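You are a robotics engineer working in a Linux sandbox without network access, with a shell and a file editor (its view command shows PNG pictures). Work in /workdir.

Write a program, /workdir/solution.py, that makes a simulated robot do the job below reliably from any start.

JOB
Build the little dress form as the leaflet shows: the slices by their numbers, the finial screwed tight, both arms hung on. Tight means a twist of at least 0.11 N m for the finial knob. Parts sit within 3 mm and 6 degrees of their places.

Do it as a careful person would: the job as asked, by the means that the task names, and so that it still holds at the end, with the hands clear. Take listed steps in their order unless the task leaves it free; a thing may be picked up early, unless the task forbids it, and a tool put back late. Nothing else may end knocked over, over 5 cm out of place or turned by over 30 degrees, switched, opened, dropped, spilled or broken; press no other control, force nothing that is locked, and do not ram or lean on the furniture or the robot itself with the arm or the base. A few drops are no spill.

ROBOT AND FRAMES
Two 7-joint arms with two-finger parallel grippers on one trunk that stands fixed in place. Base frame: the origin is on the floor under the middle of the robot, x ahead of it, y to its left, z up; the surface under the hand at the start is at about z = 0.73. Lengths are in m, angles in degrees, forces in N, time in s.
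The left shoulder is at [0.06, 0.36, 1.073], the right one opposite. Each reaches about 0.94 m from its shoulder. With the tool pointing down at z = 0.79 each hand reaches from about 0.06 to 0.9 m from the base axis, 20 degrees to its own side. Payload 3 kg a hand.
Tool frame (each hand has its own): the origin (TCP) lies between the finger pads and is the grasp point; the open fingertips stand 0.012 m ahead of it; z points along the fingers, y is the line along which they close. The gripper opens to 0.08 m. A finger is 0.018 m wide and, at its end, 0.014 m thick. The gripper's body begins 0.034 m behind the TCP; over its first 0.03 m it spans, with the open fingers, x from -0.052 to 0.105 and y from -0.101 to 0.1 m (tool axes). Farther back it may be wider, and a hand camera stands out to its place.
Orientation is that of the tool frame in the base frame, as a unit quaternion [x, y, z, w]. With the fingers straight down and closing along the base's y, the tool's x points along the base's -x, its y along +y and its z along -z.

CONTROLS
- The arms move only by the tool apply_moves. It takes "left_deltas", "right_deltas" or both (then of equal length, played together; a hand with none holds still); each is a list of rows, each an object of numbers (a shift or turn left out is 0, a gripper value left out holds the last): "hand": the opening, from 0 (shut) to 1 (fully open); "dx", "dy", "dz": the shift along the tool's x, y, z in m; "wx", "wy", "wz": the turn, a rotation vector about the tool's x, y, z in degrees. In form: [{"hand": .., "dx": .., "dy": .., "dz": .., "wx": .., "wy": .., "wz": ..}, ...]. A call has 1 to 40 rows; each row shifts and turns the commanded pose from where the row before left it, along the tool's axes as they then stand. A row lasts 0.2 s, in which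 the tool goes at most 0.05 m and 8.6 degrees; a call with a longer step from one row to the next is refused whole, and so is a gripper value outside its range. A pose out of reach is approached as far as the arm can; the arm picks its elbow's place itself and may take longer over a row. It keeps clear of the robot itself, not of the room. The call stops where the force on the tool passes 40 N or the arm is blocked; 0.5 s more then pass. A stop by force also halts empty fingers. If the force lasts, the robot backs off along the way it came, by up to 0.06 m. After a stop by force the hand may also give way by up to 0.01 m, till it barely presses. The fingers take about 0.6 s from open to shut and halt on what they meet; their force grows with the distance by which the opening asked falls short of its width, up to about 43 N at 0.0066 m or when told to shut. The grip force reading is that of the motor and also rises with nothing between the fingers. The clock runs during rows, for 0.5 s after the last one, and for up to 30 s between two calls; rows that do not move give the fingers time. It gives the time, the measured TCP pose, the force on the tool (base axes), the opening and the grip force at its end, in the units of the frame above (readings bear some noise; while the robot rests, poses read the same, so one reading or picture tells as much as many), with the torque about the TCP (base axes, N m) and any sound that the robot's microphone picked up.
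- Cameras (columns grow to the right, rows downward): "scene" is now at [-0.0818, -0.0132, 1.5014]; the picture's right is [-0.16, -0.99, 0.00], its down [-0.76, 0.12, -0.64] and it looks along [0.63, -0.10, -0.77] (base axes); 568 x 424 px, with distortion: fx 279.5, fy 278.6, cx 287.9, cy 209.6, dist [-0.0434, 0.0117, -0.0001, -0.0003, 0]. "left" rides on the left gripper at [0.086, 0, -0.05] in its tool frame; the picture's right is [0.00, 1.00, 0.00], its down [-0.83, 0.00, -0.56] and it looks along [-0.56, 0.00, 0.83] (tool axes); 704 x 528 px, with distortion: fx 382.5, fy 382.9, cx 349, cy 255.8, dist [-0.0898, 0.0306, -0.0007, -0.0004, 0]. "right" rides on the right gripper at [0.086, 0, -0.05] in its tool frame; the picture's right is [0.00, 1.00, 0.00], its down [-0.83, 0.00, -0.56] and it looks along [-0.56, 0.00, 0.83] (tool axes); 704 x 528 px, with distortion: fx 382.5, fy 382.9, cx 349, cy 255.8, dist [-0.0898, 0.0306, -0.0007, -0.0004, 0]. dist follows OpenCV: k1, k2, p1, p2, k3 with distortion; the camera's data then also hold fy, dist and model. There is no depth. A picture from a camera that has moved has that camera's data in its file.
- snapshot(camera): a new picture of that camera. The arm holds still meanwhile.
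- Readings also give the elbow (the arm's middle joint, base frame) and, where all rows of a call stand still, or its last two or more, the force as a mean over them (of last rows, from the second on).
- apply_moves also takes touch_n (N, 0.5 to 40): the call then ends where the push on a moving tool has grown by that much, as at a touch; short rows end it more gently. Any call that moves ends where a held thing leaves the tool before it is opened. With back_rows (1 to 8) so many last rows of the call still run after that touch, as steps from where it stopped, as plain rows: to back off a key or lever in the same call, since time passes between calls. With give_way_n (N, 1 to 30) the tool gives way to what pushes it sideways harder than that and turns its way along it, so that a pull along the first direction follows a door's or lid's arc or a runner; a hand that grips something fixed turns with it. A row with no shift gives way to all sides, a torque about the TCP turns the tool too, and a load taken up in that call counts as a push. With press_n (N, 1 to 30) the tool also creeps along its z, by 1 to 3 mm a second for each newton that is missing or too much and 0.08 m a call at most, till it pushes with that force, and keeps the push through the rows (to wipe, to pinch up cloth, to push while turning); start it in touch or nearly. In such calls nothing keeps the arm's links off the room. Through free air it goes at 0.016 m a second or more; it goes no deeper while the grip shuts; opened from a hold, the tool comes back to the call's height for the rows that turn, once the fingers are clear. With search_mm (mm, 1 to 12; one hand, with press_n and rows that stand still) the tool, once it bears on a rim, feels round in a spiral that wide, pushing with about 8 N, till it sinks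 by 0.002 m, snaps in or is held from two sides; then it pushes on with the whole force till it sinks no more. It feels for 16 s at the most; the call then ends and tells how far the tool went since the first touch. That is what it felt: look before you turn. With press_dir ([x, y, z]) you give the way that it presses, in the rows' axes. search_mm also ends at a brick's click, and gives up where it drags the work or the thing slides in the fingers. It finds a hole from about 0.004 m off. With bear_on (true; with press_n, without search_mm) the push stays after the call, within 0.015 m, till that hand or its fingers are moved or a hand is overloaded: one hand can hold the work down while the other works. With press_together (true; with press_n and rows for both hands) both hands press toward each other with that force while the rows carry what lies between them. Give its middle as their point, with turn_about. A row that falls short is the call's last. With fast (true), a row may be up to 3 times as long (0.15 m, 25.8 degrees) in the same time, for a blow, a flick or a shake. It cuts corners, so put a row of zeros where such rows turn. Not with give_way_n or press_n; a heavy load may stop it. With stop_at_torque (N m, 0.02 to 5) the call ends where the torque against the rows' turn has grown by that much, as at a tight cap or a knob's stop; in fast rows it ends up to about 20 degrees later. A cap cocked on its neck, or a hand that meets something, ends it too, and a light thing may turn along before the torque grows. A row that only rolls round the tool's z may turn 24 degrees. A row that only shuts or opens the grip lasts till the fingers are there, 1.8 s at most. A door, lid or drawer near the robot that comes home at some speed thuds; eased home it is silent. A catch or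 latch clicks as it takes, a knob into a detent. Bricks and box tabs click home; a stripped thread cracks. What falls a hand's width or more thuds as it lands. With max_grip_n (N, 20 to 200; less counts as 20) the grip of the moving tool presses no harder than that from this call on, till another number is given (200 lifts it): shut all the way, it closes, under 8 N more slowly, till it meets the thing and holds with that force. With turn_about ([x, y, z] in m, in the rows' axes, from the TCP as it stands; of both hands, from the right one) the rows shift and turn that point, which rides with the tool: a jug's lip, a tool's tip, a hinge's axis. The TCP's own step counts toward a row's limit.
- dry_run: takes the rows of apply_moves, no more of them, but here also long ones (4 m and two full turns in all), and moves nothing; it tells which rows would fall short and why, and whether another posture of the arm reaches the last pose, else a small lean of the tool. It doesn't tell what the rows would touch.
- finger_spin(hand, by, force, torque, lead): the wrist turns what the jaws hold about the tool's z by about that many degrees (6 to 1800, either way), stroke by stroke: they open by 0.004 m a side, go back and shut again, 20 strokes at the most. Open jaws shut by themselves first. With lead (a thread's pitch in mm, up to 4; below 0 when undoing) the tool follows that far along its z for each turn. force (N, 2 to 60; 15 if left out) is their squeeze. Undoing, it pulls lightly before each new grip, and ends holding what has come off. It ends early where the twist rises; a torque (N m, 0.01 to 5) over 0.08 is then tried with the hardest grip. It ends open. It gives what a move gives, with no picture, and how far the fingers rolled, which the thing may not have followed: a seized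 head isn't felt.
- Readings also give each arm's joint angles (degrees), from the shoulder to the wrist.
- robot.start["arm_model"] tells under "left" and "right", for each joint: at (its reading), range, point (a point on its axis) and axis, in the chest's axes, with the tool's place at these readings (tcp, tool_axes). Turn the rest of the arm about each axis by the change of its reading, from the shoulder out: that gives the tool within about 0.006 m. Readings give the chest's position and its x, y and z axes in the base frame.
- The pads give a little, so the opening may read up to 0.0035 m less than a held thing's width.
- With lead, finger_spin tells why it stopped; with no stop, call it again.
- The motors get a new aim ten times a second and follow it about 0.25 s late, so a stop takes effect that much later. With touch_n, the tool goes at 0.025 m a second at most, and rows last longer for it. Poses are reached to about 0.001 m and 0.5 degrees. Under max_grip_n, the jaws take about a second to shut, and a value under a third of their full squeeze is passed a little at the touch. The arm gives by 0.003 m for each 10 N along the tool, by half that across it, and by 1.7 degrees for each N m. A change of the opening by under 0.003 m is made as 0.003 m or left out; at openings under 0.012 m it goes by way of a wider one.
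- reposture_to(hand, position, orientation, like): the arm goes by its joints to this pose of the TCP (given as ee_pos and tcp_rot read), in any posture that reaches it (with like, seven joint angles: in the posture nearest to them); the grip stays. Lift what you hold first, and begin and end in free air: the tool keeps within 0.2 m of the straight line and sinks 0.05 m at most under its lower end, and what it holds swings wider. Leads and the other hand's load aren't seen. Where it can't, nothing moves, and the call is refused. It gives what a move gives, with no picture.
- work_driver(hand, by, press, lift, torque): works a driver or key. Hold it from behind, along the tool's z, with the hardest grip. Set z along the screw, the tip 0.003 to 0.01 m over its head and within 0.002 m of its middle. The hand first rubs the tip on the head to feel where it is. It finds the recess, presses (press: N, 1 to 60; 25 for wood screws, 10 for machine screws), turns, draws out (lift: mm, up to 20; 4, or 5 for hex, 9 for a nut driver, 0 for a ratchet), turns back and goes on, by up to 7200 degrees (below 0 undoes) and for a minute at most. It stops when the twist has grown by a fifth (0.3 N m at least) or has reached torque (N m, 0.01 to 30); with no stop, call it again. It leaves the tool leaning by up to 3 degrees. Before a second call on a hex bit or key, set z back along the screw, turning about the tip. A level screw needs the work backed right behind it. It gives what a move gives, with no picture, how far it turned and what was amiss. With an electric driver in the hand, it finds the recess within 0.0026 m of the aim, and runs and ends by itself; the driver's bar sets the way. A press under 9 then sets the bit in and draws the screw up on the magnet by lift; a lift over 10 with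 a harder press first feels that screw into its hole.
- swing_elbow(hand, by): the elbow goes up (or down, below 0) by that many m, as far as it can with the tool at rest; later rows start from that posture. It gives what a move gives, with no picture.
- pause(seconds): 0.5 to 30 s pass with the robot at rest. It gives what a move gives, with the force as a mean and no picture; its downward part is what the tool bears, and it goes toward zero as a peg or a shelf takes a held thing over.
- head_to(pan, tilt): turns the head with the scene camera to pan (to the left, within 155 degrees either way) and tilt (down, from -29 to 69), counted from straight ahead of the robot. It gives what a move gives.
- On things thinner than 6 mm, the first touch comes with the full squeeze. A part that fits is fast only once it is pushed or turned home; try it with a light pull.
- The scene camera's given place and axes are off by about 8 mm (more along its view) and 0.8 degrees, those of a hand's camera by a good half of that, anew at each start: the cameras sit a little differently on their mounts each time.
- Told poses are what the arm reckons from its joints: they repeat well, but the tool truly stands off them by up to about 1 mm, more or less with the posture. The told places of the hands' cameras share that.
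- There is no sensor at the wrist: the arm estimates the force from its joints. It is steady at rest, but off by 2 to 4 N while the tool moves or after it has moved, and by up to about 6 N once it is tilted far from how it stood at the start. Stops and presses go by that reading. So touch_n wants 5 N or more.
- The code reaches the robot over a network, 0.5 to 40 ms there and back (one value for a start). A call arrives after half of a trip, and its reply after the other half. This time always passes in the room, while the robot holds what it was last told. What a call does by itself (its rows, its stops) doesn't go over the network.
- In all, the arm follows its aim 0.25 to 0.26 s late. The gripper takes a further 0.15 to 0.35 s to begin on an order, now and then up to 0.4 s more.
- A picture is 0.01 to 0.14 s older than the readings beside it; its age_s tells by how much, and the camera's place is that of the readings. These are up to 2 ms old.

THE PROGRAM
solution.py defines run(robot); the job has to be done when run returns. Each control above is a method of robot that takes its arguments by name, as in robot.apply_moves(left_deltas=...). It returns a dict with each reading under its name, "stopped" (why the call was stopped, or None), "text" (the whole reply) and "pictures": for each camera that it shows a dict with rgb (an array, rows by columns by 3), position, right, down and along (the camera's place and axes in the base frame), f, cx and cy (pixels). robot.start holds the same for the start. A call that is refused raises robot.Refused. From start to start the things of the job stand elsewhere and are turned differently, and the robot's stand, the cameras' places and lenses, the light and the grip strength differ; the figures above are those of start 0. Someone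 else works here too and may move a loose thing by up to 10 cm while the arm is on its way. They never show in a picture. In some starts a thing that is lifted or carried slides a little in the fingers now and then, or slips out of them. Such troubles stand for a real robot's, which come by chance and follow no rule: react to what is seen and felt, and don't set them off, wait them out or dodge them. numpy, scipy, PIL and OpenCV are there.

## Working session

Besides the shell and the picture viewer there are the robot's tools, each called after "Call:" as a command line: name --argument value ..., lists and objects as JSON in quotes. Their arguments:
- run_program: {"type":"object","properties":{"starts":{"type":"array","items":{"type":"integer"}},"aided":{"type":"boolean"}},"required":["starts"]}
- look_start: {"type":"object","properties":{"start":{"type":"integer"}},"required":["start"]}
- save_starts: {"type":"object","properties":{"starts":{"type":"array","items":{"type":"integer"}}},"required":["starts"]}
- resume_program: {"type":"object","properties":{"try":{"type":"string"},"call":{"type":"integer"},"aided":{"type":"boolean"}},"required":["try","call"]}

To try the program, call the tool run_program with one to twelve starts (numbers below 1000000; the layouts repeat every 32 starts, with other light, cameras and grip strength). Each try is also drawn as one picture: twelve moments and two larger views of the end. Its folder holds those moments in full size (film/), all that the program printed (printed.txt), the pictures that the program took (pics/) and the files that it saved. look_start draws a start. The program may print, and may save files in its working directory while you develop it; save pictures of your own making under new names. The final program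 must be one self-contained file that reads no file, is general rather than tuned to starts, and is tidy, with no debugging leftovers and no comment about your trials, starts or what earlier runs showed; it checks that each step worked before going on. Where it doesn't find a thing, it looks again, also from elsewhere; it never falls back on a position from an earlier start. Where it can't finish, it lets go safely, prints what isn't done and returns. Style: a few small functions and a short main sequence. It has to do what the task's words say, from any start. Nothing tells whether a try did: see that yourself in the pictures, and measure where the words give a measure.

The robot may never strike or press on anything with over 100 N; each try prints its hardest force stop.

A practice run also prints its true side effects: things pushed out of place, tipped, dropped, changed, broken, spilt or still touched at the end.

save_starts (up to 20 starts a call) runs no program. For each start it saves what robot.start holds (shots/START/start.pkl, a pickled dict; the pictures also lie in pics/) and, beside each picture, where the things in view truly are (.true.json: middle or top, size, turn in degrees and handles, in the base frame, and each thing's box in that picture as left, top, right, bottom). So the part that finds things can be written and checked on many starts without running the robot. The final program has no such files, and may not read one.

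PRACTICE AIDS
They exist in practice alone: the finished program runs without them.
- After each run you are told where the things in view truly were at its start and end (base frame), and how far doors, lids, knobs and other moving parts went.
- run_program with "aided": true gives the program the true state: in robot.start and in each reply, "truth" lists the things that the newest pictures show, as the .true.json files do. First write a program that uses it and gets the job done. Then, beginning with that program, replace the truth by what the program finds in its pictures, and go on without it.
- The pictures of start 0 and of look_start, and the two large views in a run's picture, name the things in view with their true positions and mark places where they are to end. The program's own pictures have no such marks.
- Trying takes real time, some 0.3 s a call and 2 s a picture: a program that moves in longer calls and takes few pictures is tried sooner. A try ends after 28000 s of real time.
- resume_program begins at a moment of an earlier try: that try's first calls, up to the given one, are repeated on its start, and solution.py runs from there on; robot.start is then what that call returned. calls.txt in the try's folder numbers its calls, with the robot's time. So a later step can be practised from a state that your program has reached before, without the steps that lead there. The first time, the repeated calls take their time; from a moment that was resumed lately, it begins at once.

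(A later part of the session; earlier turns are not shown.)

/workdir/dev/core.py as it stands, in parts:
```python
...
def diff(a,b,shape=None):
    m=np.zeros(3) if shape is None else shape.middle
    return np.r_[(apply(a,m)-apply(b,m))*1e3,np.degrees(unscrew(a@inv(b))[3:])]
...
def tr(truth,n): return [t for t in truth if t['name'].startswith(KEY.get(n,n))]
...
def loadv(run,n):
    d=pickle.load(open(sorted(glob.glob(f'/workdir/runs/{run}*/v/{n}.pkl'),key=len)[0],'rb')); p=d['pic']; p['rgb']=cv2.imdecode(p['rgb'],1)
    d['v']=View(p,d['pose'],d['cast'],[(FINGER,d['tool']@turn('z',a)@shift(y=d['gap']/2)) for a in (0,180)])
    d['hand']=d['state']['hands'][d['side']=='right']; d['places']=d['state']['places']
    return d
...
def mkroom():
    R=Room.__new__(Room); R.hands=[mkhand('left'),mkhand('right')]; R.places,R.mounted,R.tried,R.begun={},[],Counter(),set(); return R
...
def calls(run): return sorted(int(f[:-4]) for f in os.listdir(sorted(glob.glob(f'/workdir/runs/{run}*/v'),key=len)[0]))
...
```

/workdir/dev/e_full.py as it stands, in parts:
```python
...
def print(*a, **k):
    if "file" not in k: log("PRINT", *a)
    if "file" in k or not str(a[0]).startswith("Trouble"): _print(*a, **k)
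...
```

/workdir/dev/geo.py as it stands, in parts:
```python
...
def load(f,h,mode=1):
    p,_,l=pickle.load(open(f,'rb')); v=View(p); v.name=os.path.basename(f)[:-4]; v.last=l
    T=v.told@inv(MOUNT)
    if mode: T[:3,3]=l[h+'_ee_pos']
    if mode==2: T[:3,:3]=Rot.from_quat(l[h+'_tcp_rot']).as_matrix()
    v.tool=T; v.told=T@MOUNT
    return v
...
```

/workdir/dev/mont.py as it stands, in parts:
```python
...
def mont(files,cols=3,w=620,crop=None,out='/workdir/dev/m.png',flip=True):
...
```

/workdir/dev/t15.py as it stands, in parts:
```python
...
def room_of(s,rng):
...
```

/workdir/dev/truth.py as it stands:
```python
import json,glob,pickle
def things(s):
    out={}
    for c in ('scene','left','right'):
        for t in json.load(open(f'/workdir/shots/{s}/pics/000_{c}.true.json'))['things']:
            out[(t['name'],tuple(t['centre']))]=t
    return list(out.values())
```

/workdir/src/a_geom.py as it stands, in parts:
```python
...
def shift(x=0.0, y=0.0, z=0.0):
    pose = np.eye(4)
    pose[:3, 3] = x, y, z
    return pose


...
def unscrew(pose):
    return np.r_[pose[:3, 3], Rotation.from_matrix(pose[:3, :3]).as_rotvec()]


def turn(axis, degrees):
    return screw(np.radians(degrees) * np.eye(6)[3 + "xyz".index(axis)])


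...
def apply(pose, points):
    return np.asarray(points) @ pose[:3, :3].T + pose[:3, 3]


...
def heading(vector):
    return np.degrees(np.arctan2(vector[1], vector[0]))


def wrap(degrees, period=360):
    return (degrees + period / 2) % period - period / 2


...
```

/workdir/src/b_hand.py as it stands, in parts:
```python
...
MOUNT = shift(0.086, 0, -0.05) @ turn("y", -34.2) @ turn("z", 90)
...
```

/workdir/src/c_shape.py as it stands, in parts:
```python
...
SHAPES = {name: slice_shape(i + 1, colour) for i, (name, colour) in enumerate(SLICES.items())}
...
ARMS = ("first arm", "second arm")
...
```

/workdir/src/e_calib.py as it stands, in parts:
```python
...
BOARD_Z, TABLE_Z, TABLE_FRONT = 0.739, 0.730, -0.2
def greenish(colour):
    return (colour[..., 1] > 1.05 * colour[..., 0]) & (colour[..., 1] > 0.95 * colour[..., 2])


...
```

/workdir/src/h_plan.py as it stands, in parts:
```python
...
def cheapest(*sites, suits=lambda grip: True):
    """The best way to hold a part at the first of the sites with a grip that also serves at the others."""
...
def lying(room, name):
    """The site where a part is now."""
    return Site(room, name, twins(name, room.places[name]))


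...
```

```bash
cd /workdir/dev; cat z_dev.py e_full.py e8.py core.py mk.sh L.sh lg.sh ed.py; cat t47.py t15.py t36.py t46.py
```

```text
# ================================================================ dev wrapper
import pickle, os, time, sys, json, traceback
np.set_printoptions(suppress=True, precision=2, linewidth=220)
T0 = time.time(); LOG = open("log.txt", "w"); NOW = dict(n=0, truth={}, room=None, t=0)
def log(*a): print("[%d]" % NOW["n"], *a, file=LOG, flush=True)
def six(a, b, m=np.zeros(3)): a, b = unstretched(a, m), unstretched(b, m); return np.r_[(apply(a, m) - apply(b, m)) * 1e3, np.degrees(unscrew(a @ inv(b))[3:])].round(2)
KEY = {'neck': 'form neck', 'disc': 'neck disc', 'stand': 'dress form stand', 'first arm': 'form arm', 'second arm': 'form arm', 'leaflet': 'dress form leaflet'}
def tdiff(name, pose):
    c = [t for t in NOW["truth"].get("last", []) if t["name"].startswith(KEY.get(name, name))]
    if not c or pose is None: return ""
    m = apply(pose, SHAPES[name].middle); t = min(c, key=lambda t: norm(m - t["centre"]))
    return "T %s yaw %.1f tilt %.1f/%s" % (((m - t["centre"]) * 1e3).round(1), wrap(heading(pose[:3, 0]) - t["yaw"]), angle(pose[:3, 2], UP), t["tilt"])
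class Proxy:
    def __init__(s, r): s.r, s.start, s.Refused = r, r.start, r.Refused
    def __getattr__(s, k):
        def f(**kw):
            NOW["n"] += 1
            try: r = getattr(s.r, k)(**kw)
            except s.r.Refused as e: NOW["n"] -= 1; log("REFUSED", k, str(e)[:300]); raise
            if k == "snapshot": NOW["truth"]["last"] = r.get("truth") or []; NOW["pic"] = r["pictures"][kw["camera"]]
            NOW["t"] = r.get("time", NOW["t"])
            x = [l[:260] for l in r["text"].split("\n") if l and not l.startswith(("right_", "left_", "chest", "head", "time", "stops so", "left joints", "right joints"))]
            if x and k != "snapshot": log("  ", k, " | ".join(x))
            return r
        return f
def wrapf(name, after=None, before=None, cls=None):
    f = getattr(cls, name) if cls else globals()[name]
    def g(*a, **k):
        if before: before(*a, **k)
        r = f(*a, **k)
        if after: after(r, *a, **k)
        return r
    setattr(cls, name, g) if cls else globals().__setitem__(name, g)
def F(h): return "F%s M%s gap %.1f/%.0f" % (np.array(h.reply[h.side + "_ft_force"]), np.array(h.reply[h.side + "_wrist_torque"]), h.gap * 1e3, h.reply[h.side + "_grip_force"])
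wrapf("move", lambda r, h, *g, **k: log("  move", h.side[0], {a: b for a, b in k.items() if a not in ("step", "rest")}, "err", six(h.pose, g[-1] if g else h.aim), F(h)), cls=Hand)
wrapf("fingers", lambda r, h, gap, **k: log("  fingers %.0f" % (gap * 1e3), k, F(h)) if gap < .079 else None, cls=Hand)
wrapf("travel", lambda r, room, h, q: log("  travel", h.side[0], q.round(), "dq %.1f" % abs(h.joints - q).max(), "t %.0f" % NOW["t"]))
def state(room): return dict(n=NOW["n"], places=dict(room.places), board=room.board, floor=room.floor, extra={k: v for k, v in room.__dict__.items() if k not in ("places", "board", "floor", "hands", "robot")},
    hands=[{k: v for k, v in h.__dict__.items() if k not in ("robot", "reply")} for h in room.hands])
def save_view(v, h):
    os.makedirs("v", exist_ok=True); p = dict(NOW["pic"]); p["rgb"] = cv2.imencode(".png", p["rgb"])[1]
    pickle.dump(dict(pic=p, pose=v.pose, cast=v.cast, side=h.side, tool=h.pose, gap=h.gap, state=plain(state(NOW["room"])), truth=NOW["truth"]["last"]), open("v/%d.pkl" % NOW["n"], "wb"))
def plain(s):
    for h in s["hands"]: h["grip"] = h["grip"] and tuple(h["grip"])
    return s
wrapf("look", lambda v, h: save_view(v, h), cls=Hand)
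DEPTH = [0]
def _s(*a, **k): DEPTH[0] += 1
def _e(r, kind, *a, **k): DEPTH[0] -= 1; log("  search", kind, "%.2f" % r[0], tdiff(kind, r[1]))
wrapf("search", _e, _s)
wrapf("judge", lambda r, kind, pose, *a, **k: DEPTH[0] or log("  judge", kind, "%.2f" % r[0], six(r[1], pose, SHAPES[kind].middle), tdiff(kind, r[1])))
def gd(r): return "%s w%.0f tilt %.0f cost %.2f" % (r.hand.side, r.grip.width * 1e3, np.degrees(np.arcsin((r.pose @ r.grip.pose)[2, 0])), r.cost + r.grip.cost)
wrapf("take", None, lambda room, name, r: log("TAKE", name, gd(r)))
wrapf("put_down", None, lambda room, r: log("PUT", r.pose[:3, 3], gd(r)))
wrapf("hunt", None, lambda room, name: log("HUNT", name))
wrapf("spin", lambda r, h, **k: log("  spin", r, repr(h.stopped), F(h)), cls=Hand)
wrapf("push_on", lambda r, h, way: log("HEIGHT", ((h.pose - way[2])[:3, 3] * 1e3).round(1)))
wrapf("drop_on", lambda r, h, way: log("HEIGHT", ((h.pose - way[2])[:3, 3] * 1e3).round(1)))
wrapf("is_seated", lambda r, room, name, *a: log("SEATED", name, r))
wrapf("see_hold", lambda r, h, *v: log("  hold", (unscrew(h.hold @ h.grip.pose) * [1e3, 1e3, 1e3, 57.3, 57.3, 57.3]).round(2)))
def mark(tag):
    log("MARK", tag, "real %.0f" % (time.time() - T0)); pickle.dump(plain(state(NOW["room"])), open("state_%d.pkl" % NOW["n"], "wb"))
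def restore(room, path):
    s = pickle.load(open(path, "rb")); room.places, room.board, room.floor = s["places"], s["board"], s["floor"]; room.__dict__.update(s["extra"])
    for h, d in zip(room.hands, s["hands"]): h.__dict__.update(d); h.grip = h.grip and Grip(*h.grip)
    NOW["n"] = s.get("n", 42)
def start(robot, path=None):
    robot = Proxy(robot); room = NOW["room"] = Room(robot)
    if path: restore(room, path)
    return robot, room
_assume = Hand.assume
def _a(h, q):
    q0 = h.joints
    try: _assume(h, q)
    except Exception:
        log("ASSUME FAIL from", q0, "want", q.round(1), "got", h.joints, "stopped", h.stopped, six(h.pose, h.forward(q)[2])); raise
Hand.assume = _a

def guarded(f):
    def g(robot):
        try: f(robot)
        except Exception:
            log(traceback.format_exc()); print("EXC", repr(sys.exc_info()[1])[:200], "call", NOW["n"])
    return g
wrapf("refit", lambda r, kind, pose, *a, **k: (DEPTH.__setitem__(0, DEPTH[0] - 1), log("  refit", kind, "%.2f" % r[0], "s %.3f" % np.linalg.det(r[1]), six(r[1], pose, SHAPES[kind].middle), tdiff(kind, r[1]))), _s)
wrapf("slack", lambda r, *a: log("SLACK", r and ((r[0] * 1e3).round(1), round(r[1], 1))))
wrapf("see_from_side", lambda r, room, h: log("  sidehold", (unscrew(h.hold @ h.grip.pose) * [1e3, 1e3, 1e3, 57.3, 57.3, 57.3]).round(2)))

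_init = Room.__init__
def _i(s, robot): _init(s, robot); NOW["room"] = s
Room.__init__ = _i
def _p(room, step): log("STEP", [k for k, v in STEPS.items() if v is step], "t %.0f" % NOW["t"])
wrapf("persist", lambda r, room, step: mark("done"), _p)
_print = print
def print(*a, **k):
    if "file" not in k: log("PRINT", *a)
    if "file" in k or not str(a[0]).startswith("Trouble"): _print(*a, **k)
_run = run
@guarded
def run(robot): _run(Proxy(robot))

@guarded
def run(robot):
    if robot.start["time"] == 0: return _run(Proxy(robot))
    path, first = open("/workdir/dev/resume.txt").read().split("\n")[:2]
    robot, room = start(robot, "/workdir/runs/" + path)
    for step in list(STEPS)[list(STEPS).index(first):]: persist(room, STEPS[step])
    persist(room, stand_clear)
import glob,os,pickle,time,sys
_files=[f for f in sorted(glob.glob('/workdir/src/[a-y]_*.py'))]
exec(compile(''.join(open(f).read() for f in _files),'all','exec'))
from mont import mont
np.set_printoptions(suppress=True,precision=2,linewidth=200)
def overlay(v,items,size=None,zoom=None,screens=(),out=600):
    """items: list of (shape,pose[,color])"""
    pts=[v.project(apply(it[1],v.outline(it[0],it[1],screens)[0])) for it in items]
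    allp=np.concatenate(pts) if sum(map(len,pts)) else np.array([[0,0],[700,520.]])
    c=(allp.min(0)+allp.max(0))/2; s=size or np.ptp(allp,axis=0).max()*1.15+16; k=out/s
    A=np.array([[k,0,out/2-k*c[0]],[0,k,out/2-k*c[1]]])
    im=cv2.warpAffine(np.ascontiguousarray(v.rgb[...,::-1]).clip(0,255).astype(np.uint8),A,(out,out),flags=cv2.INTER_CUBIC)
    for it,p in zip(items,pts):
        for q in p: cv2.circle(im,tuple(int(round(x*8)) for x in A@np.r_[q,1]),8,it[2] if len(it)>2 else (255,255,0),-1,cv2.LINE_AA,3)
    return im
def tpose(t,name=None):
    sh=SHAPES[name]
    return shift(*t['centre'])@turn('z',t['yaw'])@shift(*-sh.middle)
def diff(a,b,shape=None):
    m=np.zeros(3) if shape is None else shape.middle
    return np.r_[(apply(a,m)-apply(b,m))*1e3,np.degrees(unscrew(a@inv(b))[3:])]
def tcp(l,h):
    T=shift(*l[h+'_ee_pos']); T[:3,:3]=Rotation.from_quat(l[h+'_tcp_rot']).as_matrix(); return T
def hand_view(h,pic,l,corr=np.eye(4)):
    T=placed(told_pose(pic)@inv(MOUNT),np.array(l[h+'_ee_pos'])); g=l[h+'_finger_gap']/2
    return View(pic,T@MOUNT@corr,None,[(FINGER,T@turn('z',a)@shift(y=g)) for a in (0,180)])
KEY={'neck':'form neck','disc':'neck disc','stand':'dress form stand','arm':'form arm','board':'green work','leaflet':'dress form leaflet'}
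def tr(truth,n): return [t for t in truth if t['name'].startswith(KEY.get(n,n))]
STARTS=[1,4,5,8,9,11,15,16,20,25,26,28]
def old_survey(s):
    out,truth=pickle.load(open(f'/workdir/runs/007_start{s}/survey.pkl','rb')); C=pickle.load(open('/workdir/dev/cal.pkl','rb'))[s]
    V=[hand_view(*o,C[o[0]+'c']) for o in out[1:]]; sv=View(out[0][1],told_pose(out[0][1])); B=C['leftB']
    sv.pose=B@inv(fit(SHAPES['board'],find_board([sv]),[sv],(20,20,10,1,1,2))[0])@sv.pose
    for W in (V[:5],V[5:],[sv]):
        c=colour_cast(W,B)
        for v in W: v.cast=c
    return sv,V,B,truth
def loadv(run,n):
    d=pickle.load(open(sorted(glob.glob(f'/workdir/runs/{run}*/v/{n}.pkl'),key=len)[0],'rb')); p=d['pic']; p['rgb']=cv2.imdecode(p['rgb'],1)
    d['v']=View(p,d['pose'],d['cast'],[(FINGER,d['tool']@turn('z',a)@shift(y=d['gap']/2)) for a in (0,180)])
    d['hand']=d['state']['hands'][d['side']=='right']; d['places']=d['state']['places']
    return d
def mkhand(side):
    h=Hand.__new__(Hand); Arm.__init__(h,1 if side=='left' else -1); h.side=side; h.gap=.08; h.load=None; h.joints=h.rest; return h
def mkroom():
    R=Room.__new__(Room); R.hands=[mkhand('left'),mkhand('right')]; R.places,R.mounted,R.tried,R.begun={},[],Counter(),set(); return R
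def load_room(run,n):
    f=sorted(glob.glob(f'/workdir/runs/{run}*/state_{n}.pkl'),key=len); s=pickle.load(open(f[0],'rb')) if f else loadv(run,n)['state']; room=mkroom()
    room.places,room.board,room.floor=s['places'],s['board'],s['floor']; room.__dict__.update(s['extra'])
    for h,d in zip(room.hands,s['hands']): h.__dict__.update(d); h.grip=h.grip and Grip(*h.grip)
    return room
def calls(run): return sorted(int(f[:-4]) for f in os.listdir(sorted(glob.glob(f'/workdir/runs/{run}*/v'),key=len)[0]))
def load_survey(run):
    C=calls(run); H=next(h for h in (loadv(run,n)['state']['hands'] for n in C[8:]) if h[1]['cast'] is not None); V=[]; T={}
    for n in C:
        d=loadv(run,n)
        if d['state']['hands'][1]['cast'] is not None and d['state']['floor']<.8: break
        h=H[d['side']=='right']; v=d['v']; v.pose=d['tool']@h['mount']; v.cast=h['cast']; V.append(v); T.update({t['name']:t for t in d['truth']})
    return V,d['state']['board'],list(T.values())
#!/bin/bash
# usage: mk.sh [devfiles...]   -> /workdir/solution.py
cd /workdir/dev; cat ../src/[a-y]_*.py "$@" > /workdir/solution.py
python3 -m py_compile /workdir/solution.py
#!/bin/bash
cd /workdir/dev; ./lg.sh $1 | awk -F'[][]' -v a=$2 -v b=$3 '$2>=a && $2<=b' | grep -v "travel\|fingers 8" | cut -c1-${4:-170}
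#!/bin/bash
d=$(ls -d /workdir/runs/* | tail -1); [ -n "$1" ] && d=$(ls -d /workdir/runs/$1* | head -1)
sed 's/; the commanded.*//; s/: the force on the tool changed by as much as was asked//; s/.press_dir.: \[[^]]*\]/dir/; s/ M\[[^]]*\]//; s/  */ /g' $d/log.txt | cut -c1-200
def sub(p,a,b):
    p='/workdir/'+p; s=open(p).read(); assert s.count(a)==1,(p,a,s.count(a)); open(p,'w').write(s.replace(a,b))
def between(p,a,b,new):
    p='/workdir/'+p; s=open(p).read(); i=s.index(a); j=s.index(b,i+1) if b else len(s); open(p,'w').write(s[:i]+new+s[j:])
from t15 import *
for s in map(int,sys.argv[1:]):
    R=room_of(s,np.random.default_rng(s)); S=R.places['stand']; o=[]
    if not serves(R,S): S=plan_stand(R)[1].pose
    for a in ARMS:
        F=built_up_to(R,a,S); g,r=cheapest(Site(F,a,[S@SEATS[a]]),lying(F,a)); h=g.hand; other=F.other(h)
        h.joints=g.joints; h.gap=.017; h.load=a; h.hold=inv(g.grip.pose); h.pose=h.forward(h.joints)[2]
        q=plan_side_view(F,other,g.pose)
        if q is None: o.append(h.side[0]+' NONE')
        else:
            cam=inv(g.pose)@other.forward(q)[2]@MOUNT
            try: n=len(F.route(other,q))
            except Trouble: n='NOROUTE'
            o.append('%s aside %.0f toolz %s route %s'%(h.side[0],wrap(heading(cam[:3,2])-90,180),other.forward(q)[2][:3,2].round(1),n))
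        h.joints=h.rest; h.load=None; h.gap=.08
    print(s,S[:2,3].round(2),round(heading(S[:3,0])),o,flush=True)
from core import *
from truth import things
def room_of(s,rng):
    T=things(s); R=mkroom(); b=tr(T,'board')[0]
    B=shift(*b['centre'][:2],BOARD_Z)@turn('z',wrap(b['yaw'],90)); R.board=B; R.floor=BOARD_Z
    lf=tr(T,'leaflet'); R.places['leaflet']=shift(*lf[0]['centre'][:2],TABLE_Z)@turn('z',wrap(lf[0]['yaw'],90)) if lf else B@shift(.31,0,-.009)
    R.places['rack']=B@shift(.1,-.355)@turn('z',90)
    for i,a in enumerate(ARMS): R.places[a]=R.places['rack']@turn('z',180*i)@shift(.037,0,.095)
    for n in ['stand']+list(SLICES)+['neck','disc','finial']:
        t=tr(T,n)
        if not t: continue
        t=t[0]; rest=turn('y',t['tilt']) if t['tilt']>60 else np.eye(4)
        R.places[n]=settled(SHAPES[n],shift(*t['centre'])@turn('z',rng.uniform(0,360) if t['tilt']>60 else t['yaw'])@rest@shift(*-SHAPES[n].middle),B)
    R.places['disc']=B@shift(-.115,0,.0085)
    return R
def desc(r): 
    z=(r.pose@r.grip.pose); return '%s w%.0f t%.0f'%(r.hand.side[0],r.grip.width*1e3,np.degrees(np.arcsin(z[2,0])))
def carry(R,r,g,n):
    h=r.hand; R.route(h,r.joints); h.joints=r.joints; h.load=n; h.hold=inv(r.grip.pose); h.gap=r.grip.width
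    try: R.route(h,g.joints); h.load=None; h.gap=.08; R.places[n]=g.pose; h.joints=g.joints; R.route(h,h.rest)
    finally: h.joints=h.rest; h.load=None; h.gap=.08
if __name__=='__main__':
  for s in [int(a) for a in sys.argv[1:]] or range(32):
    R=room_of(s,np.random.default_rng(s)); o=[]; t0=time.time(); S=R.places['stand']
    if not serves(R,S):
        try: r=plan_stand(R); g=r[1].pose; o.append('STAND %s %s'%(diff(g,S)[[0,1,5]].round(),desc(r[0]))); carry(R,*r,'stand'); S=g
        except Trouble as e: o.append(str(e))
    for n in list(SEATS)[1:]:
        if n not in R.places: o.append(n+' unseen'); continue
        F=built_up_to(R,n,S)
        try:
            if not cheapest(lying(F,n)):
                r=plan_stopover(R,n,Site(F,n,seats(F,n))); o.append('PRE %s %s'%(n,desc(r[0]))); carry(R,*r,n)
        except Trouble as e: o.append('PRE %s FAIL %s'%(n,e))
    for n in list(SEATS)[1:]:
        if n in R.places:
          try:
            d=''; G=Site(R,n,seats(R,n)); r=cheapest(lying(R,n),G,suits=exact)
            if not r:
                r=plan_stopover(R,n,G); d=desc(r[0])+' => '; carry(R,*r,n); r=cheapest(lying(R,n),G,suits=exact)
            carry(R,*r,n); d+=desc(r[0])
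            if '=>' in d: o.append('%s %s'%(n[:4],d))
          except Trouble as e: o.append('%s FAIL %s'%(n,e))
        R.places[n]=S@SEATS[n]
        if n=='finial' and not cheapest(lying(R,n),suits=lambda g:g.cost==0): o.append('NO SPIN')
        if n in('finial',ARMS[1]) and not cheapest(lying(R,'neck')): o.append('NO NECK')
    print(s,'%.0fs'%(time.time()-t0),' | '.join(o),flush=True)
from t31 import *
run,name=sys.argv[1:3]
for ns in sys.argv[3:]:
    D=[loadv(run,int(n)) for n in ns.split(',')]; R=load_room(run,int(ns.split(',')[0])); t0=time.time()
    T=[t for d in D for t in d['truth']]; ok=spot(R,name,[d['v'] for d in D],D[0]['hand']['board'],.2); P=R.places[name]
    print(ns,ok,'%.2f'%judge(name,P,[d['v'] for d in D],(1,1,1,1,1,1),5,R.things(name))[0],tdiff(T,name,P),'%.0fs'%(time.time()-t0))
    if ok:
        r=plan_fetch(lying(R,name),Site(R,name,seats(R,name))); print(r and (r[0].hand.side,r[0].grip.width,r[0].grip.cost,r[0].cost,len(r[1])))
mont([overlay(d['v'],[(SHAPES[name],P)],out=400) for d in D],len(D),400)
from core import *
ims=[]
for a in sys.argv[1:]:
    run,n=a.split(':'); d=loadv(run,int(n)); v=d['v']; h=d['hand']; items=[(SHAPES['shoulder'],d['places']['shoulder'],(0,0,255))]
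    if h['load']: items.append((SHAPES[h['load']],d['tool']@stretch((0,1,0),.85)@h['hold']))
    im=np.ascontiguousarray(v.rgb[...,::-1]).astype(np.uint8)
    for it in items:
        for q in v.project(apply(it[1],v.outline(it[0],it[1],[(i[0],i[1]) for i in items])[0])): cv2.circle(im,tuple(int(round(x*8)) for x in q),6,it[2] if len(it)>2 else (255,255,0),-1,cv2.LINE_AA,3)
    ims.append(im)
mont(ims,2,704)
```

```bash
cd /workdir/dev; cat > t50.py <<'E'
from t15 import *
for s in (7,13,15):
    run='039_start%d/'%s
    f=sorted(glob.glob(f'/workdir/runs/039_start{s}/state_*.pkl'),key=lambda f:int(f.split('_')[-1][:-4]))
    st=pickle.load(open(f[0],'rb')); R=mkroom(); R.places,R.board,R.floor=st['places'],st['board'],st['floor']
    R0=room_of(s,np.random.default_rng(s))
    print(s,'board',R.board[:3,3],heading(R.board[:3,0]))
    for n in R.places:
        print('  ',n,(R.places[n][:3,3]*1e3).round(), round(heading(R.places[n][:3,0])), diff(R.places[n],R0.places[n],SHAPES[n]).round(1) if n in R0.places else '')
    print(' cheapest stand',cheapest(lying(R,'stand')) is not None, [cheapest(lying(R,a)) is not None for a in ARMS], [cheapest(lying(R0,a)) is not None for a in ARMS])
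E
python3 t50.py
```

```text
7 board [0.57 0.05 0.74] 0.8621674438991148
   leaflet [907.   1. 730.] -4 [ 2.  -0.1 -0.3  0.1 -0.   0.2]
   rack [ 678. -307.  739.] 91 [-1.6 24.1 -0.3  0.   0.  -0.1]
   disc [458.  20. 746.] 1 [-0.2 -0.2 -1.4  0.1 -0.7 -0.2]
   first arm [ 678. -296.  834.] 92 [-0.2 -1.8 -0.2 -0.7 -1.6  1.1]
   second arm [ 688. -366.  830.] -40 [ 28.1  40.3   8.7  52.6 -36.7  26.9]
   stand [569. -69. 739.] -96 [ 0.5 -0.6 -0.4 -0.2 -0.2 -0.5]
   hem [ 704. -107.  738.] -11 [-0.3 -0.8 -0.7 -0.1  0.3  0.6]
   hip [458. 321. 739.] 6 [-0.4  0.3 -0.6 -0.4 -0.2 -0.4]
   belly [ 569. -375.  739.] -1 [-0.8 -1.3 -0.2  0.2  0.  -0.4]
   waist [704. 223. 739.] -54 [-0.6  1.2 -0.1 -0.2  0.1  0.4]
   midriff [ 519. -238.  739.] -169 [-0.3 -0.8 -0.5 -0.7  0.  -0.6]
   rib [728. 450. 737.] 39 [ 1.6  1.9 -2.  -0.3 -0.1 -0.7]
   bust [566. 276. 739.] -101 [-0.4  0.2 -0.2  0.1  0.4 -0.4]
   shoulder [ 428. -349.  739.] 146 [-0.9 -0.7 -0.2  0.2 -0.3 -0.4]
   neck [ 438. -127.  739.] -1 [ -0.1  -1.1  -0.1   0.   -0.1 145. ]
   finial [475. 104. 749.] 7 [  0.4   1.1   0.3  -6.3  -3.4 138.1]
 cheapest stand True [True, False] [True, True]
13 board [0.58 0.07 0.74] 0.22681622346827718
   leaflet [903. -21. 730.] 0 [ 1.  -0.3  0.  -0.   0.  -0.2]
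   rack [ 685. -289.  739.] 90 [ 0.9 25.1 -0.1  0.   0.   0.2]
   disc [469.  41. 747.] 1 [-0.2 -0.4 -0.6 -1.  -0.8  1.4]
   first arm [ 666. -269.  837.] 44 [ -5.    0.8   3.5  -2.2  -5.  -45.6]
   second arm [ 685. -351.  834.] -89 [ 2.1  1.2 -0.6  1.7 -0.6  1. ]
   stand [634.  33. 739.] -91 [ 0.   0.1  0.4  0.1 -0.3 -0.4]
   hem [ 692. -160.  739.] 153 [-0.3  0.1 -0.6  0.1  0.2  0.4]
   hip [433. 402. 739.] 142 [-0.4  0.4 -0.2 -0.7 -0.1  0.5]
   belly [ 620. -350.  739.] -2 [-0.8 -0.  -0.4  0.3  0.4 -0. ]
   waist [690. 307. 739.] 1 [-0.1  0.6 -0.  -0.2 -0.1  0.2]
   midriff [ 490. -218.  738.] -28 [-0.8 -0.1 -0.6 -0.7  0.1 -0.2]
   rib [636. 438. 739.] -56 [ 0.1  0.  -0.2  0.  -0.5  0.8]
   bust [591. 196. 739.] 88 [ 0.2  0.2  0.3 -0.2 -0.2  0.1]
   shoulder [ 487. -348.  739.] 79 [-0.4 -0.4 -0.3 -0.1 -0.5 -0.5]
   neck [475. 207. 740.] -1 [  0.3  -0.2   0.6   0.4   0.6 166.5]
   finial [ 588. -102.  750.] -47 [-0.2  0.1  0.4 -1.9 -1.3 16.5]
 cheapest stand True [False, True] [True, True]
15 board [ 0.52 -0.06  0.74] 0.17997244595295514
   leaflet [838. -34. 730.] 4 [-1.2 25.5 -0.   0.  -0.  -0. ]
   rack [ 622. -419.  738.] 90 [ 1.  39.7 -0.7  0.   0.   0.2]
   disc [ 406. -105.  746.] 1 [ 0.1 -0.8 -1.5 -1.4 -0.8  0.5]
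   first arm [ 646. -512.  723.] -68 [  37.2 -123.9  -40.4 -163.1  -32.6   11.5]
   second arm [ 660. -510.  780.] -22 [ 38.3 -38.5  -3.4 -64.6  93.   44. ]
   stand [541. -47. 739.] 0 [-0.  -0.1  0.4 -0.5 -0.1  0.1]
   hem [ 638. -314.  738.] -15 [-1.3 -0.8 -1.  -0.4  0.3 -0.1]
   hip [414. 165. 739.] 177 [-0.  -0.1 -0.2 -0.5 -0.2 -0.2]
   belly [ 550. -477.  738.] -122 [-1.3 -1.  -0.6  0.3  0.3  0.1]
   waist [661.  70. 739.] -53 [-0.5 -0.1 -0.4 -0.1 -0.2 -0.1]
   midriff [ 457. -347.  738.] -130 [-0.6 -0.8 -0.8 -0.6 -0.6  0.3]
   rib [686. 273. 738.] -174 [-3.6 -0.2 -0.3 -0.3  0.8 -1. ]
   bust [533.  95. 739.] -18 [-0.   0.2 -0.2 -0.9  0.1  0.3]
   shoulder [ 400. -477.  739.] -19 [-1.1 -0.1 -0.5  0.2 -0.1 -0.1]
   neck [656. 205. 739.] 2 [ -0.3  -0.4  -0.4   0.   -1.1 -14.2]
   finial [380. -24. 750.] -162 [ -0.6  -0.3   0.2  -1.6   2.  -39.9]
 cheapest stand True [False, True] [True, True]
```

```bash
cd /workdir/dev; cat truth.py; cat > t51.py <<'E'
from t15 import *
for s in range(32):
    T=things(s); b=tr(T,'board')[0]; B=shift(*b['centre'][:2],BOARD_Z)@turn('z',wrap(b['yaw'],90))
    print(s,np.array(b['centre']).round(3),b['yaw'],b.get('size'),[(apply(inv(B),t['centre'])*1e3).round() for t in tr(T,'arm')+tr(T,'disc')])
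E
python3 t51.py
```

```text
import json,glob,pickle
def things(s):
    out={}
    for c in ('scene','left','right'):
        for t in json.load(open(f'/workdir/shots/{s}/pics/000_{c}.true.json'))['things']:
            out[(t['name'],tuple(t['centre']))]=t
    return list(out.values())
0 [ 0.57 -0.11  0.78] -90.0 [0.88, 0.33, 0.104] [array([ 100., -405.,   58.]), array([ 100., -305.,   58.]), array([-115.,    0.,   10.])]
1 [ 0.43 -0.12  0.78] -89.0 [0.88, 0.33, 0.104] [array([ 101., -405.,   58.]), array([ 100., -306.,   58.]), array([-115.,   -1.,   10.])]
2 [0.62 0.09 0.78] -90.0 [0.88, 0.33, 0.104] [array([ 100., -405.,   58.]), array([ 100., -305.,   58.]), array([-115.,    0.,   10.])]
3 [0.57 0.04 0.78] -90.0 [0.88, 0.33, 0.104] [array([ 100., -405.,   58.]), array([ 100., -305.,   58.]), array([-115.,    0.,   10.])]
4 [ 0.71 -0.06  0.78] -89.0 [0.88, 0.33, 0.104] [array([ 103., -405.,   58.]), array([ 102., -305.,   58.]), array([-115.,   -1.,   10.])]
5 [0.62 0.04 0.78] -91.0 [0.88, 0.33, 0.104] [array([  99., -404.,   58.]), array([  99., -305.,   58.]), array([-115.,    1.,   10.])]
6 [0.57 0.1  0.78] -91.0 [0.88, 0.33, 0.104] [array([  97., -405.,   58.]), array([  97., -305.,   58.]), array([-115.,    1.,   10.])]
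7 [0.57 0.02 0.78] -89.0 [0.88, 0.33, 0.104] [array([  99., -405.,   58.]), array([  99., -306.,   58.]), array([-115.,    0.,   10.])]
8 [ 0.62 -0.01  0.78] -90.0 [0.88, 0.33, 0.104] [array([ 100., -405.,   58.]), array([ 100., -305.,   58.]), array([-115.,    0.,   10.])]
9 [0.72 0.04 0.78] -90.0 [0.88, 0.33, 0.104] [array([ 100., -405.,   58.]), array([ 100., -305.,   58.]), array([-115.,    0.,   10.])]
10 [0.63 0.09 0.78] -89.0 [0.88, 0.33, 0.104] [array([ 101., -405.,   58.]), array([ 100., -305.,   58.]), array([-115.,    0.,   10.])]
11 [ 0.42 -0.    0.78] -92.0 [0.88, 0.33, 0.104] [array([ 100., -405.,   58.]), array([ 100., -305.,   58.]), array([-115.,   -0.,   10.])]
12 [0.73 0.   0.78] -89.0 [0.88, 0.33, 0.104] [array([ 101., -405.,   58.]), array([ 100., -305.,   58.]), array([-115.,   -1.,   10.])]
13 [0.58 0.04 0.78] -90.0 [0.88, 0.33, 0.104] [array([ 102., -405.,   58.]), array([ 101., -305.,   58.]), array([-115.,    0.,   10.])]
14 [ 0.57 -0.11  0.78] -89.0 [0.88, 0.33, 0.104] [array([  98., -406.,   58.]), array([  98., -306.,   58.]), array([-115.,    0.,   10.])]
15 [ 0.52 -0.1   0.78] -90.0 [0.88, 0.33, 0.104] [array([ 102., -405.,   58.]), array([ 101., -305.,   58.]), array([-115.,   -1.,   10.])]
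16 [ 0.52 -0.11  0.78] -90.0 [0.88, 0.33, 0.104] [array([ 100., -405.,   58.]), array([  99., -305.,   58.]), array([-115.,    0.,   10.])]
17 [ 0.62 -0.01  0.78] -90.0 [0.88, 0.33, 0.104] [array([ 100., -405.,   58.]), array([ 100., -305.,   58.]), array([-115.,    0.,   10.])]
18 [ 0.62 -0.    0.78] -90.0 [0.88, 0.33, 0.104] [array([ 100., -404.,   58.]), array([  99., -305.,   58.]), array([-115.,    0.,   10.])]
19 [ 0.62 -0.01  0.78] -90.0 [0.88, 0.33, 0.104] [array([ 100., -405.,   58.]), array([ 100., -305.,   58.]), array([-115.,    0.,   10.])]
20 [ 0.57 -0.01  0.78] -90.0 [0.88, 0.33, 0.104] [array([ 100., -405.,   58.]), array([ 100., -305.,   58.]), array([-115.,    0.,   10.])]
21 [0.62 0.08 0.78] -89.0 [0.88, 0.33, 0.104] [array([ 100., -405.,   58.]), array([ 100., -305.,   58.]), array([-115.,    1.,   10.])]
22 [ 0.63 -0.12  0.78] -89.0 [0.88, 0.33, 0.104] [array([ 100., -405.,   58.]), array([ 100., -306.,   58.]), array([-115.,    0.,   10.])]
23 [0.63 0.1  0.78] -91.0 [0.88, 0.33, 0.104] [array([ 101., -404.,   58.]), array([ 100., -304.,   58.]), array([-115.,   -0.,   10.])]
24 [ 0.62 -0.11  0.78] -90.0 [0.88, 0.33, 0.104] [array([ 100., -305.,   58.]), array([-115.,    0.,   10.])]
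25 [0.63 0.06 0.78] -89.0 [0.88, 0.33, 0.104] [array([ 103., -404.,   58.]), array([ 102., -304.,   58.]), array([-115.,    0.,   10.])]
26 [0.57 0.04 0.78] -89.0 [0.88, 0.33, 0.104] [array([  99., -406.,   58.]), array([  99., -306.,   58.]), array([-115.,    0.,   10.])]
27 [ 0.53 -0.02  0.78] -90.0 [0.88, 0.33, 0.104] [array([  98., -406.,   58.]), array([  98., -306.,   58.]), array([-115.,    0.,   10.])]
28 [0.71 0.03 0.78] -90.0 [0.88, 0.33, 0.104] [array([ 104., -404.,   58.]), array([ 103., -304.,   58.]), array([-115.,   -1.,   10.])]
29 [ 0.52 -0.    0.78] -89.0 [0.88, 0.33, 0.104] [array([ 100., -405.,   58.]), array([ 100., -305.,   58.]), array([-115.,    1.,   10.])]
30 [ 0.62 -0.01  0.78] -90.0 [0.88, 0.33, 0.104] [array([ 102., -405.,   58.]), array([ 101., -305.,   58.]), array([-115.,    0.,   10.])]
31 [ 0.62 -0.02  0.78] -89.0 [0.88, 0.33, 0.104] [array([  99., -406.,   58.]), array([  99., -306.,   58.]), array([-115.,    0.,   10.])]
```

```bash
cd /workdir/dev; cat > t52.py <<'E'
from t15 import *
for d in sorted(glob.glob('/workdir/runs/03[0-9]_start*')):
    s=int(d.split('start')[-1]); f=sorted(glob.glob(d+'/state_*.pkl'),key=lambda f:int(f.split('_')[-1][:-4]))
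    if not f: continue
    st=pickle.load(open(f[0],'rb')); b=tr(things(s%32),'board')[0]; B=shift(*b['centre'][:2],BOARD_Z)@turn('z',wrap(b['yaw'],90))
    print(os.path.basename(d),[(diff(h['board'],B)[[0,1,2,5]].round(1),(unscrew(inv(MOUNT)@h['mount'])*[1e3,1e3,1e3,57,57,57]).round(1)) for h in st['hands']])
E
python3 t52.py
```

```text
030_start1 [(array([-0.8, -0.8,  0.1,  0.1]), array([ 1.8,  0.7, -7.9, -0.5,  0.3,  0.2])), (array([-0.9, -0.6,  0. ,  0.2]), array([ 1.1,  2.5, -1.6, -0.3,  0. , -0.3]))]
030_start16 [(array([ 0.3,  0.1,  0.3, -0.1]), array([ 1.1,  1. ,  6.8,  0.1, -0. ,  0.4])), (array([-0.5, -0.1,  0. , -0. ]), array([ 0.7,  0.7, -5.2, -0. , -0.1, -0.6]))]
030_start4 [(array([-0. , -0.4, -0.4,  0.4]), array([-4.1, -3.8,  6.5,  0.2, -0.2,  0.2])), (array([-0.1, -1.5, -0.2,  0.3]), array([ 0.2, -1.8,  0. ,  0.3, -0.2, -0.3]))]
030_start8 [(array([-0.3, -0.7, -0.6, -0. ]), array([ 1.8, -0.6,  0.4, -0.2,  0.1,  0.1])), (array([ 0.5, -0.6,  0.1, -0. ]), array([-5.5, -0.8, -4.9, -0.5, -0.4,  0.1]))]
031_start0 [(array([-1.1,  0.3, -0.3,  0. ]), array([ 1.7, -1.8,  7.3, -0.4,  0.2,  0.2])), (array([-0.1,  0.1, -0.1,  0. ]), array([ 2.1,  1.5,  0.3,  0.4,  0.3, -0.5]))]
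032_start1 [(array([-0.8, -0.8,  0.1,  0.1]), array([ 1.8,  0.7, -7.9, -0.5,  0.3,  0.2])), (array([-0.9, -0.6,  0. ,  0.2]), array([ 1.1,  2.5, -1.6, -0.3,  0. , -0.3]))]
033_start1 [(array([-0.8, -0.8,  0.1,  0.1]), array([ 1.8,  0.7, -7.9, -0.5,  0.3,  0.2])), (array([-0.9, -0.6,  0. ,  0.2]), array([ 1.1,  2.5, -1.6, -0.3,  0. , -0.3]))]
034_start0 [(array([-0.8,  0.4,  0.1,  0.1]), array([ 1.7, -1.5,  6.9, -0.4,  0.2,  0.2])), (array([ 0.2, -0.2,  0.4, -0. ]), array([ 2.2,  2.2, -0.2,  0.4,  0.2, -0.4]))]
035_start0 [(array([-1.3,  0.2, -0. , -0. ]), array([ 1.8, -1.9,  6.9, -0.4,  0.2,  0.2])), (array([-0. , -0.1,  0.4,  0. ]), array([ 2.1,  1.9, -0.3,  0.4,  0.3, -0.4]))]
036_start0 [(array([-1.1,  0.5, -0.6,  0. ]), array([ 2.2, -1.8,  7.5, -0.4,  0.2,  0.2])), (array([ 0.1, -0.3,  0.4, -0. ]), array([ 2.1,  2. , -0.3,  0.4,  0.2, -0.4]))]
036_start25 [(array([-0.1,  0.2, -0.5,  0.3]), array([-1.2, -1.9, -2.4, -0.2,  0. , -0.1])), (array([-0. , -0.2, -0.4,  0.3]), array([-0.9, -3.8, -2.8, -0.1, -0. , -0.4]))]
036_start8 [(array([-0. , -0.6, -0. ,  0. ]), array([ 1.7, -0.5, -0.1, -0.2,  0.1,  0. ])), (array([ 0.5, -0.4,  0. ,  0. ]), array([-5.2, -0.5, -4.9, -0.5, -0.4,  0.1]))]
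036_start9 [(array([1.3, 0.4, 1.2, 0.1]), array([ 3.6,  1.4, -8.6,  0. , -0.1,  0.2])), (array([-0.2,  0.1, -0.3,  0. ]), array([-1.8, -2.1,  3.4,  0.3,  0.1,  0.4]))]
037_start0 [(array([-1.2,  0.3, -0.5, -0. ]), array([ 1.6, -1.7,  7.4, -0.4,  0.2,  0.3])), (array([ 0.1, -0.3,  0.5, -0. ]), array([ 1.9,  2. , -0.4,  0.4,  0.3, -0.4]))]
037_start10 [(array([-1.1, -0.6, -0.7,  0.1]), array([-3.1, -2.4, -2.5,  0.2,  0.1, -0.3])), (array([-0.5,  0.2, -0.1,  0.1]), array([ 1.7,  3.8,  6.5, -0.1,  0.2,  0.2]))]
037_start2 [(array([-0.3,  0.2, -0. , -0. ]), array([ 1.3,  0.4, -2.7,  0.2, -0.2,  0.1])), (array([-0.5,  0.2, -0.6, -0. ]), array([-1.9, -2.2,  1.7, -0.8, -0.3, -0.1]))]
037_start25 [(array([-0.2, -0. ,  0.1,  0.2]), array([-1.2, -1.9, -2.9, -0.2, -0. , -0.1])), (array([-0. , -0.1, -0.3,  0.3]), array([-1.1, -3.8, -2.7, -0.1,  0. , -0.4]))]
037_start3 [(array([ 0.3,  0.2,  0.3, -0. ]), array([-1.8,  2.3,  4.6,  0.1, -0.1, -0.3])), (array([0.3, 0.3, 0.3, 0. ]), array([ 2.4, -4.3, -0.3, -0.1, -0.3, -0.1]))]
037_start6 [(array([ 0.4,  0.7,  0.4, -0.4]), array([-2.7,  1.2, -8. ,  0.3,  0.1, -0.3])), (array([ 0.6,  0.5,  0.4, -0.5]), array([ 0.5,  3.8, -2.5, -0.4, -0.5,  0.1]))]
038_start2 [(array([-0.3,  0.2, -0. , -0. ]), array([ 1.3,  0.4, -2.7,  0.2, -0.2,  0.1])), (array([-0.5,  0.2, -0.6, -0. ]), array([-1.9, -2.2,  1.7, -0.8, -0.3, -0.1]))]
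039_start11 [(array([0.4, 0.1, 0.4, 0. ]), array([-4.1,  1.7, 11.7,  0.1,  0.8,  0.2])), (array([-0.8,  0.1, -0.3, -0. ]), array([ 0.9,  1.1, -6.6,  0.3, -0.2,  0.1]))]
039_start12 [(array([-1.4, -0.7, -0.5,  0.1]), array([-3.4,  1.6, -1.2, -0.3,  0. ,  0.2])), (array([-0.8, -0. ,  0. ,  0.2]), array([-2. ,  0.9,  2.5, -0.2,  0.3, -0.3]))]
039_start13 [(array([-0.3, -0.3,  0.2,  0.2]), array([ 0. ,  2.7, -2.4, -0.3, -0.1,  0. ])), (array([-0.7, 49.7, -0.3,  0.2]), array([-5.5,  1.4,  7.4, -0.1,  0. ,  0.3]))]
039_start14 [(array([-0.2, -0.5,  0.1, -0.3]), array([ 6. ,  1.2, -5.7, -0. ,  0.3,  0.1])), (array([-0.7, -0.6, -0.2, -0.3]), array([ 0.8, -1.9,  3.1,  0.1,  0.2,  0. ]))]
039_start15 [(array([-0.1, -0.4, -0.3,  0.2]), array([-5.9,  0.8,  0.8,  0.3,  0. ,  0.1])), (array([-0.2, 79.2, -1.1,  0.1]), array([ 0.2, -0.9,  2.6,  0.5,  0.6, -0.2]))]
039_start5 [(array([-0.4, -0.1, -0.3, -0.1]), array([-3.8, -1.4,  4.5,  0.2, -0.3, -0.1])), (array([-0.4,  0.6,  0.1, -0.1]), array([ 1.7,  0.1, -1. ,  0.3,  0.1, -0.1]))]
039_start6 [(array([ 0.2,  0.6,  0.4, -0.5]), array([-2.4,  0.9, -8. ,  0.3,  0. , -0.3])), (array([ 0.2,  0.6,  0.2, -0.4]), array([ 0.1,  3.6, -2.2, -0.4, -0.4,  0. ]))]
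039_start7 [(array([-0.5,  0.2, -0.1, -0.1]), array([ 3. , -2.9,  0.3, -0. ,  0.4, -0.3])), (array([-1.1, 48.5, -0.4, -0.2]), array([-2.2, -0.1,  5.2, -0.2,  0.3,  0.2]))]
```

```bash
cd /workdir/dev; cat > t53.py <<'E'
from t15 import *
ims=[]
for s in (7,13,15):
    run='039_start%d'%s; C=calls(run); D=[loadv(run,n) for n in C[:12]]; D=[d for d in D if d['side']=='right' and d['hand']['cast'] is None]
    print(s,len(D))
    for d in D[:4]:
        im=np.ascontiguousarray(d['v'].rgb[...,::-1]).astype(np.uint8); g=greenish(d['v'].rgb); 
        ims.append(im)
mont(ims,4,480)
E
python3 t53.py
```

```text
7 5
13 5
15 5
```

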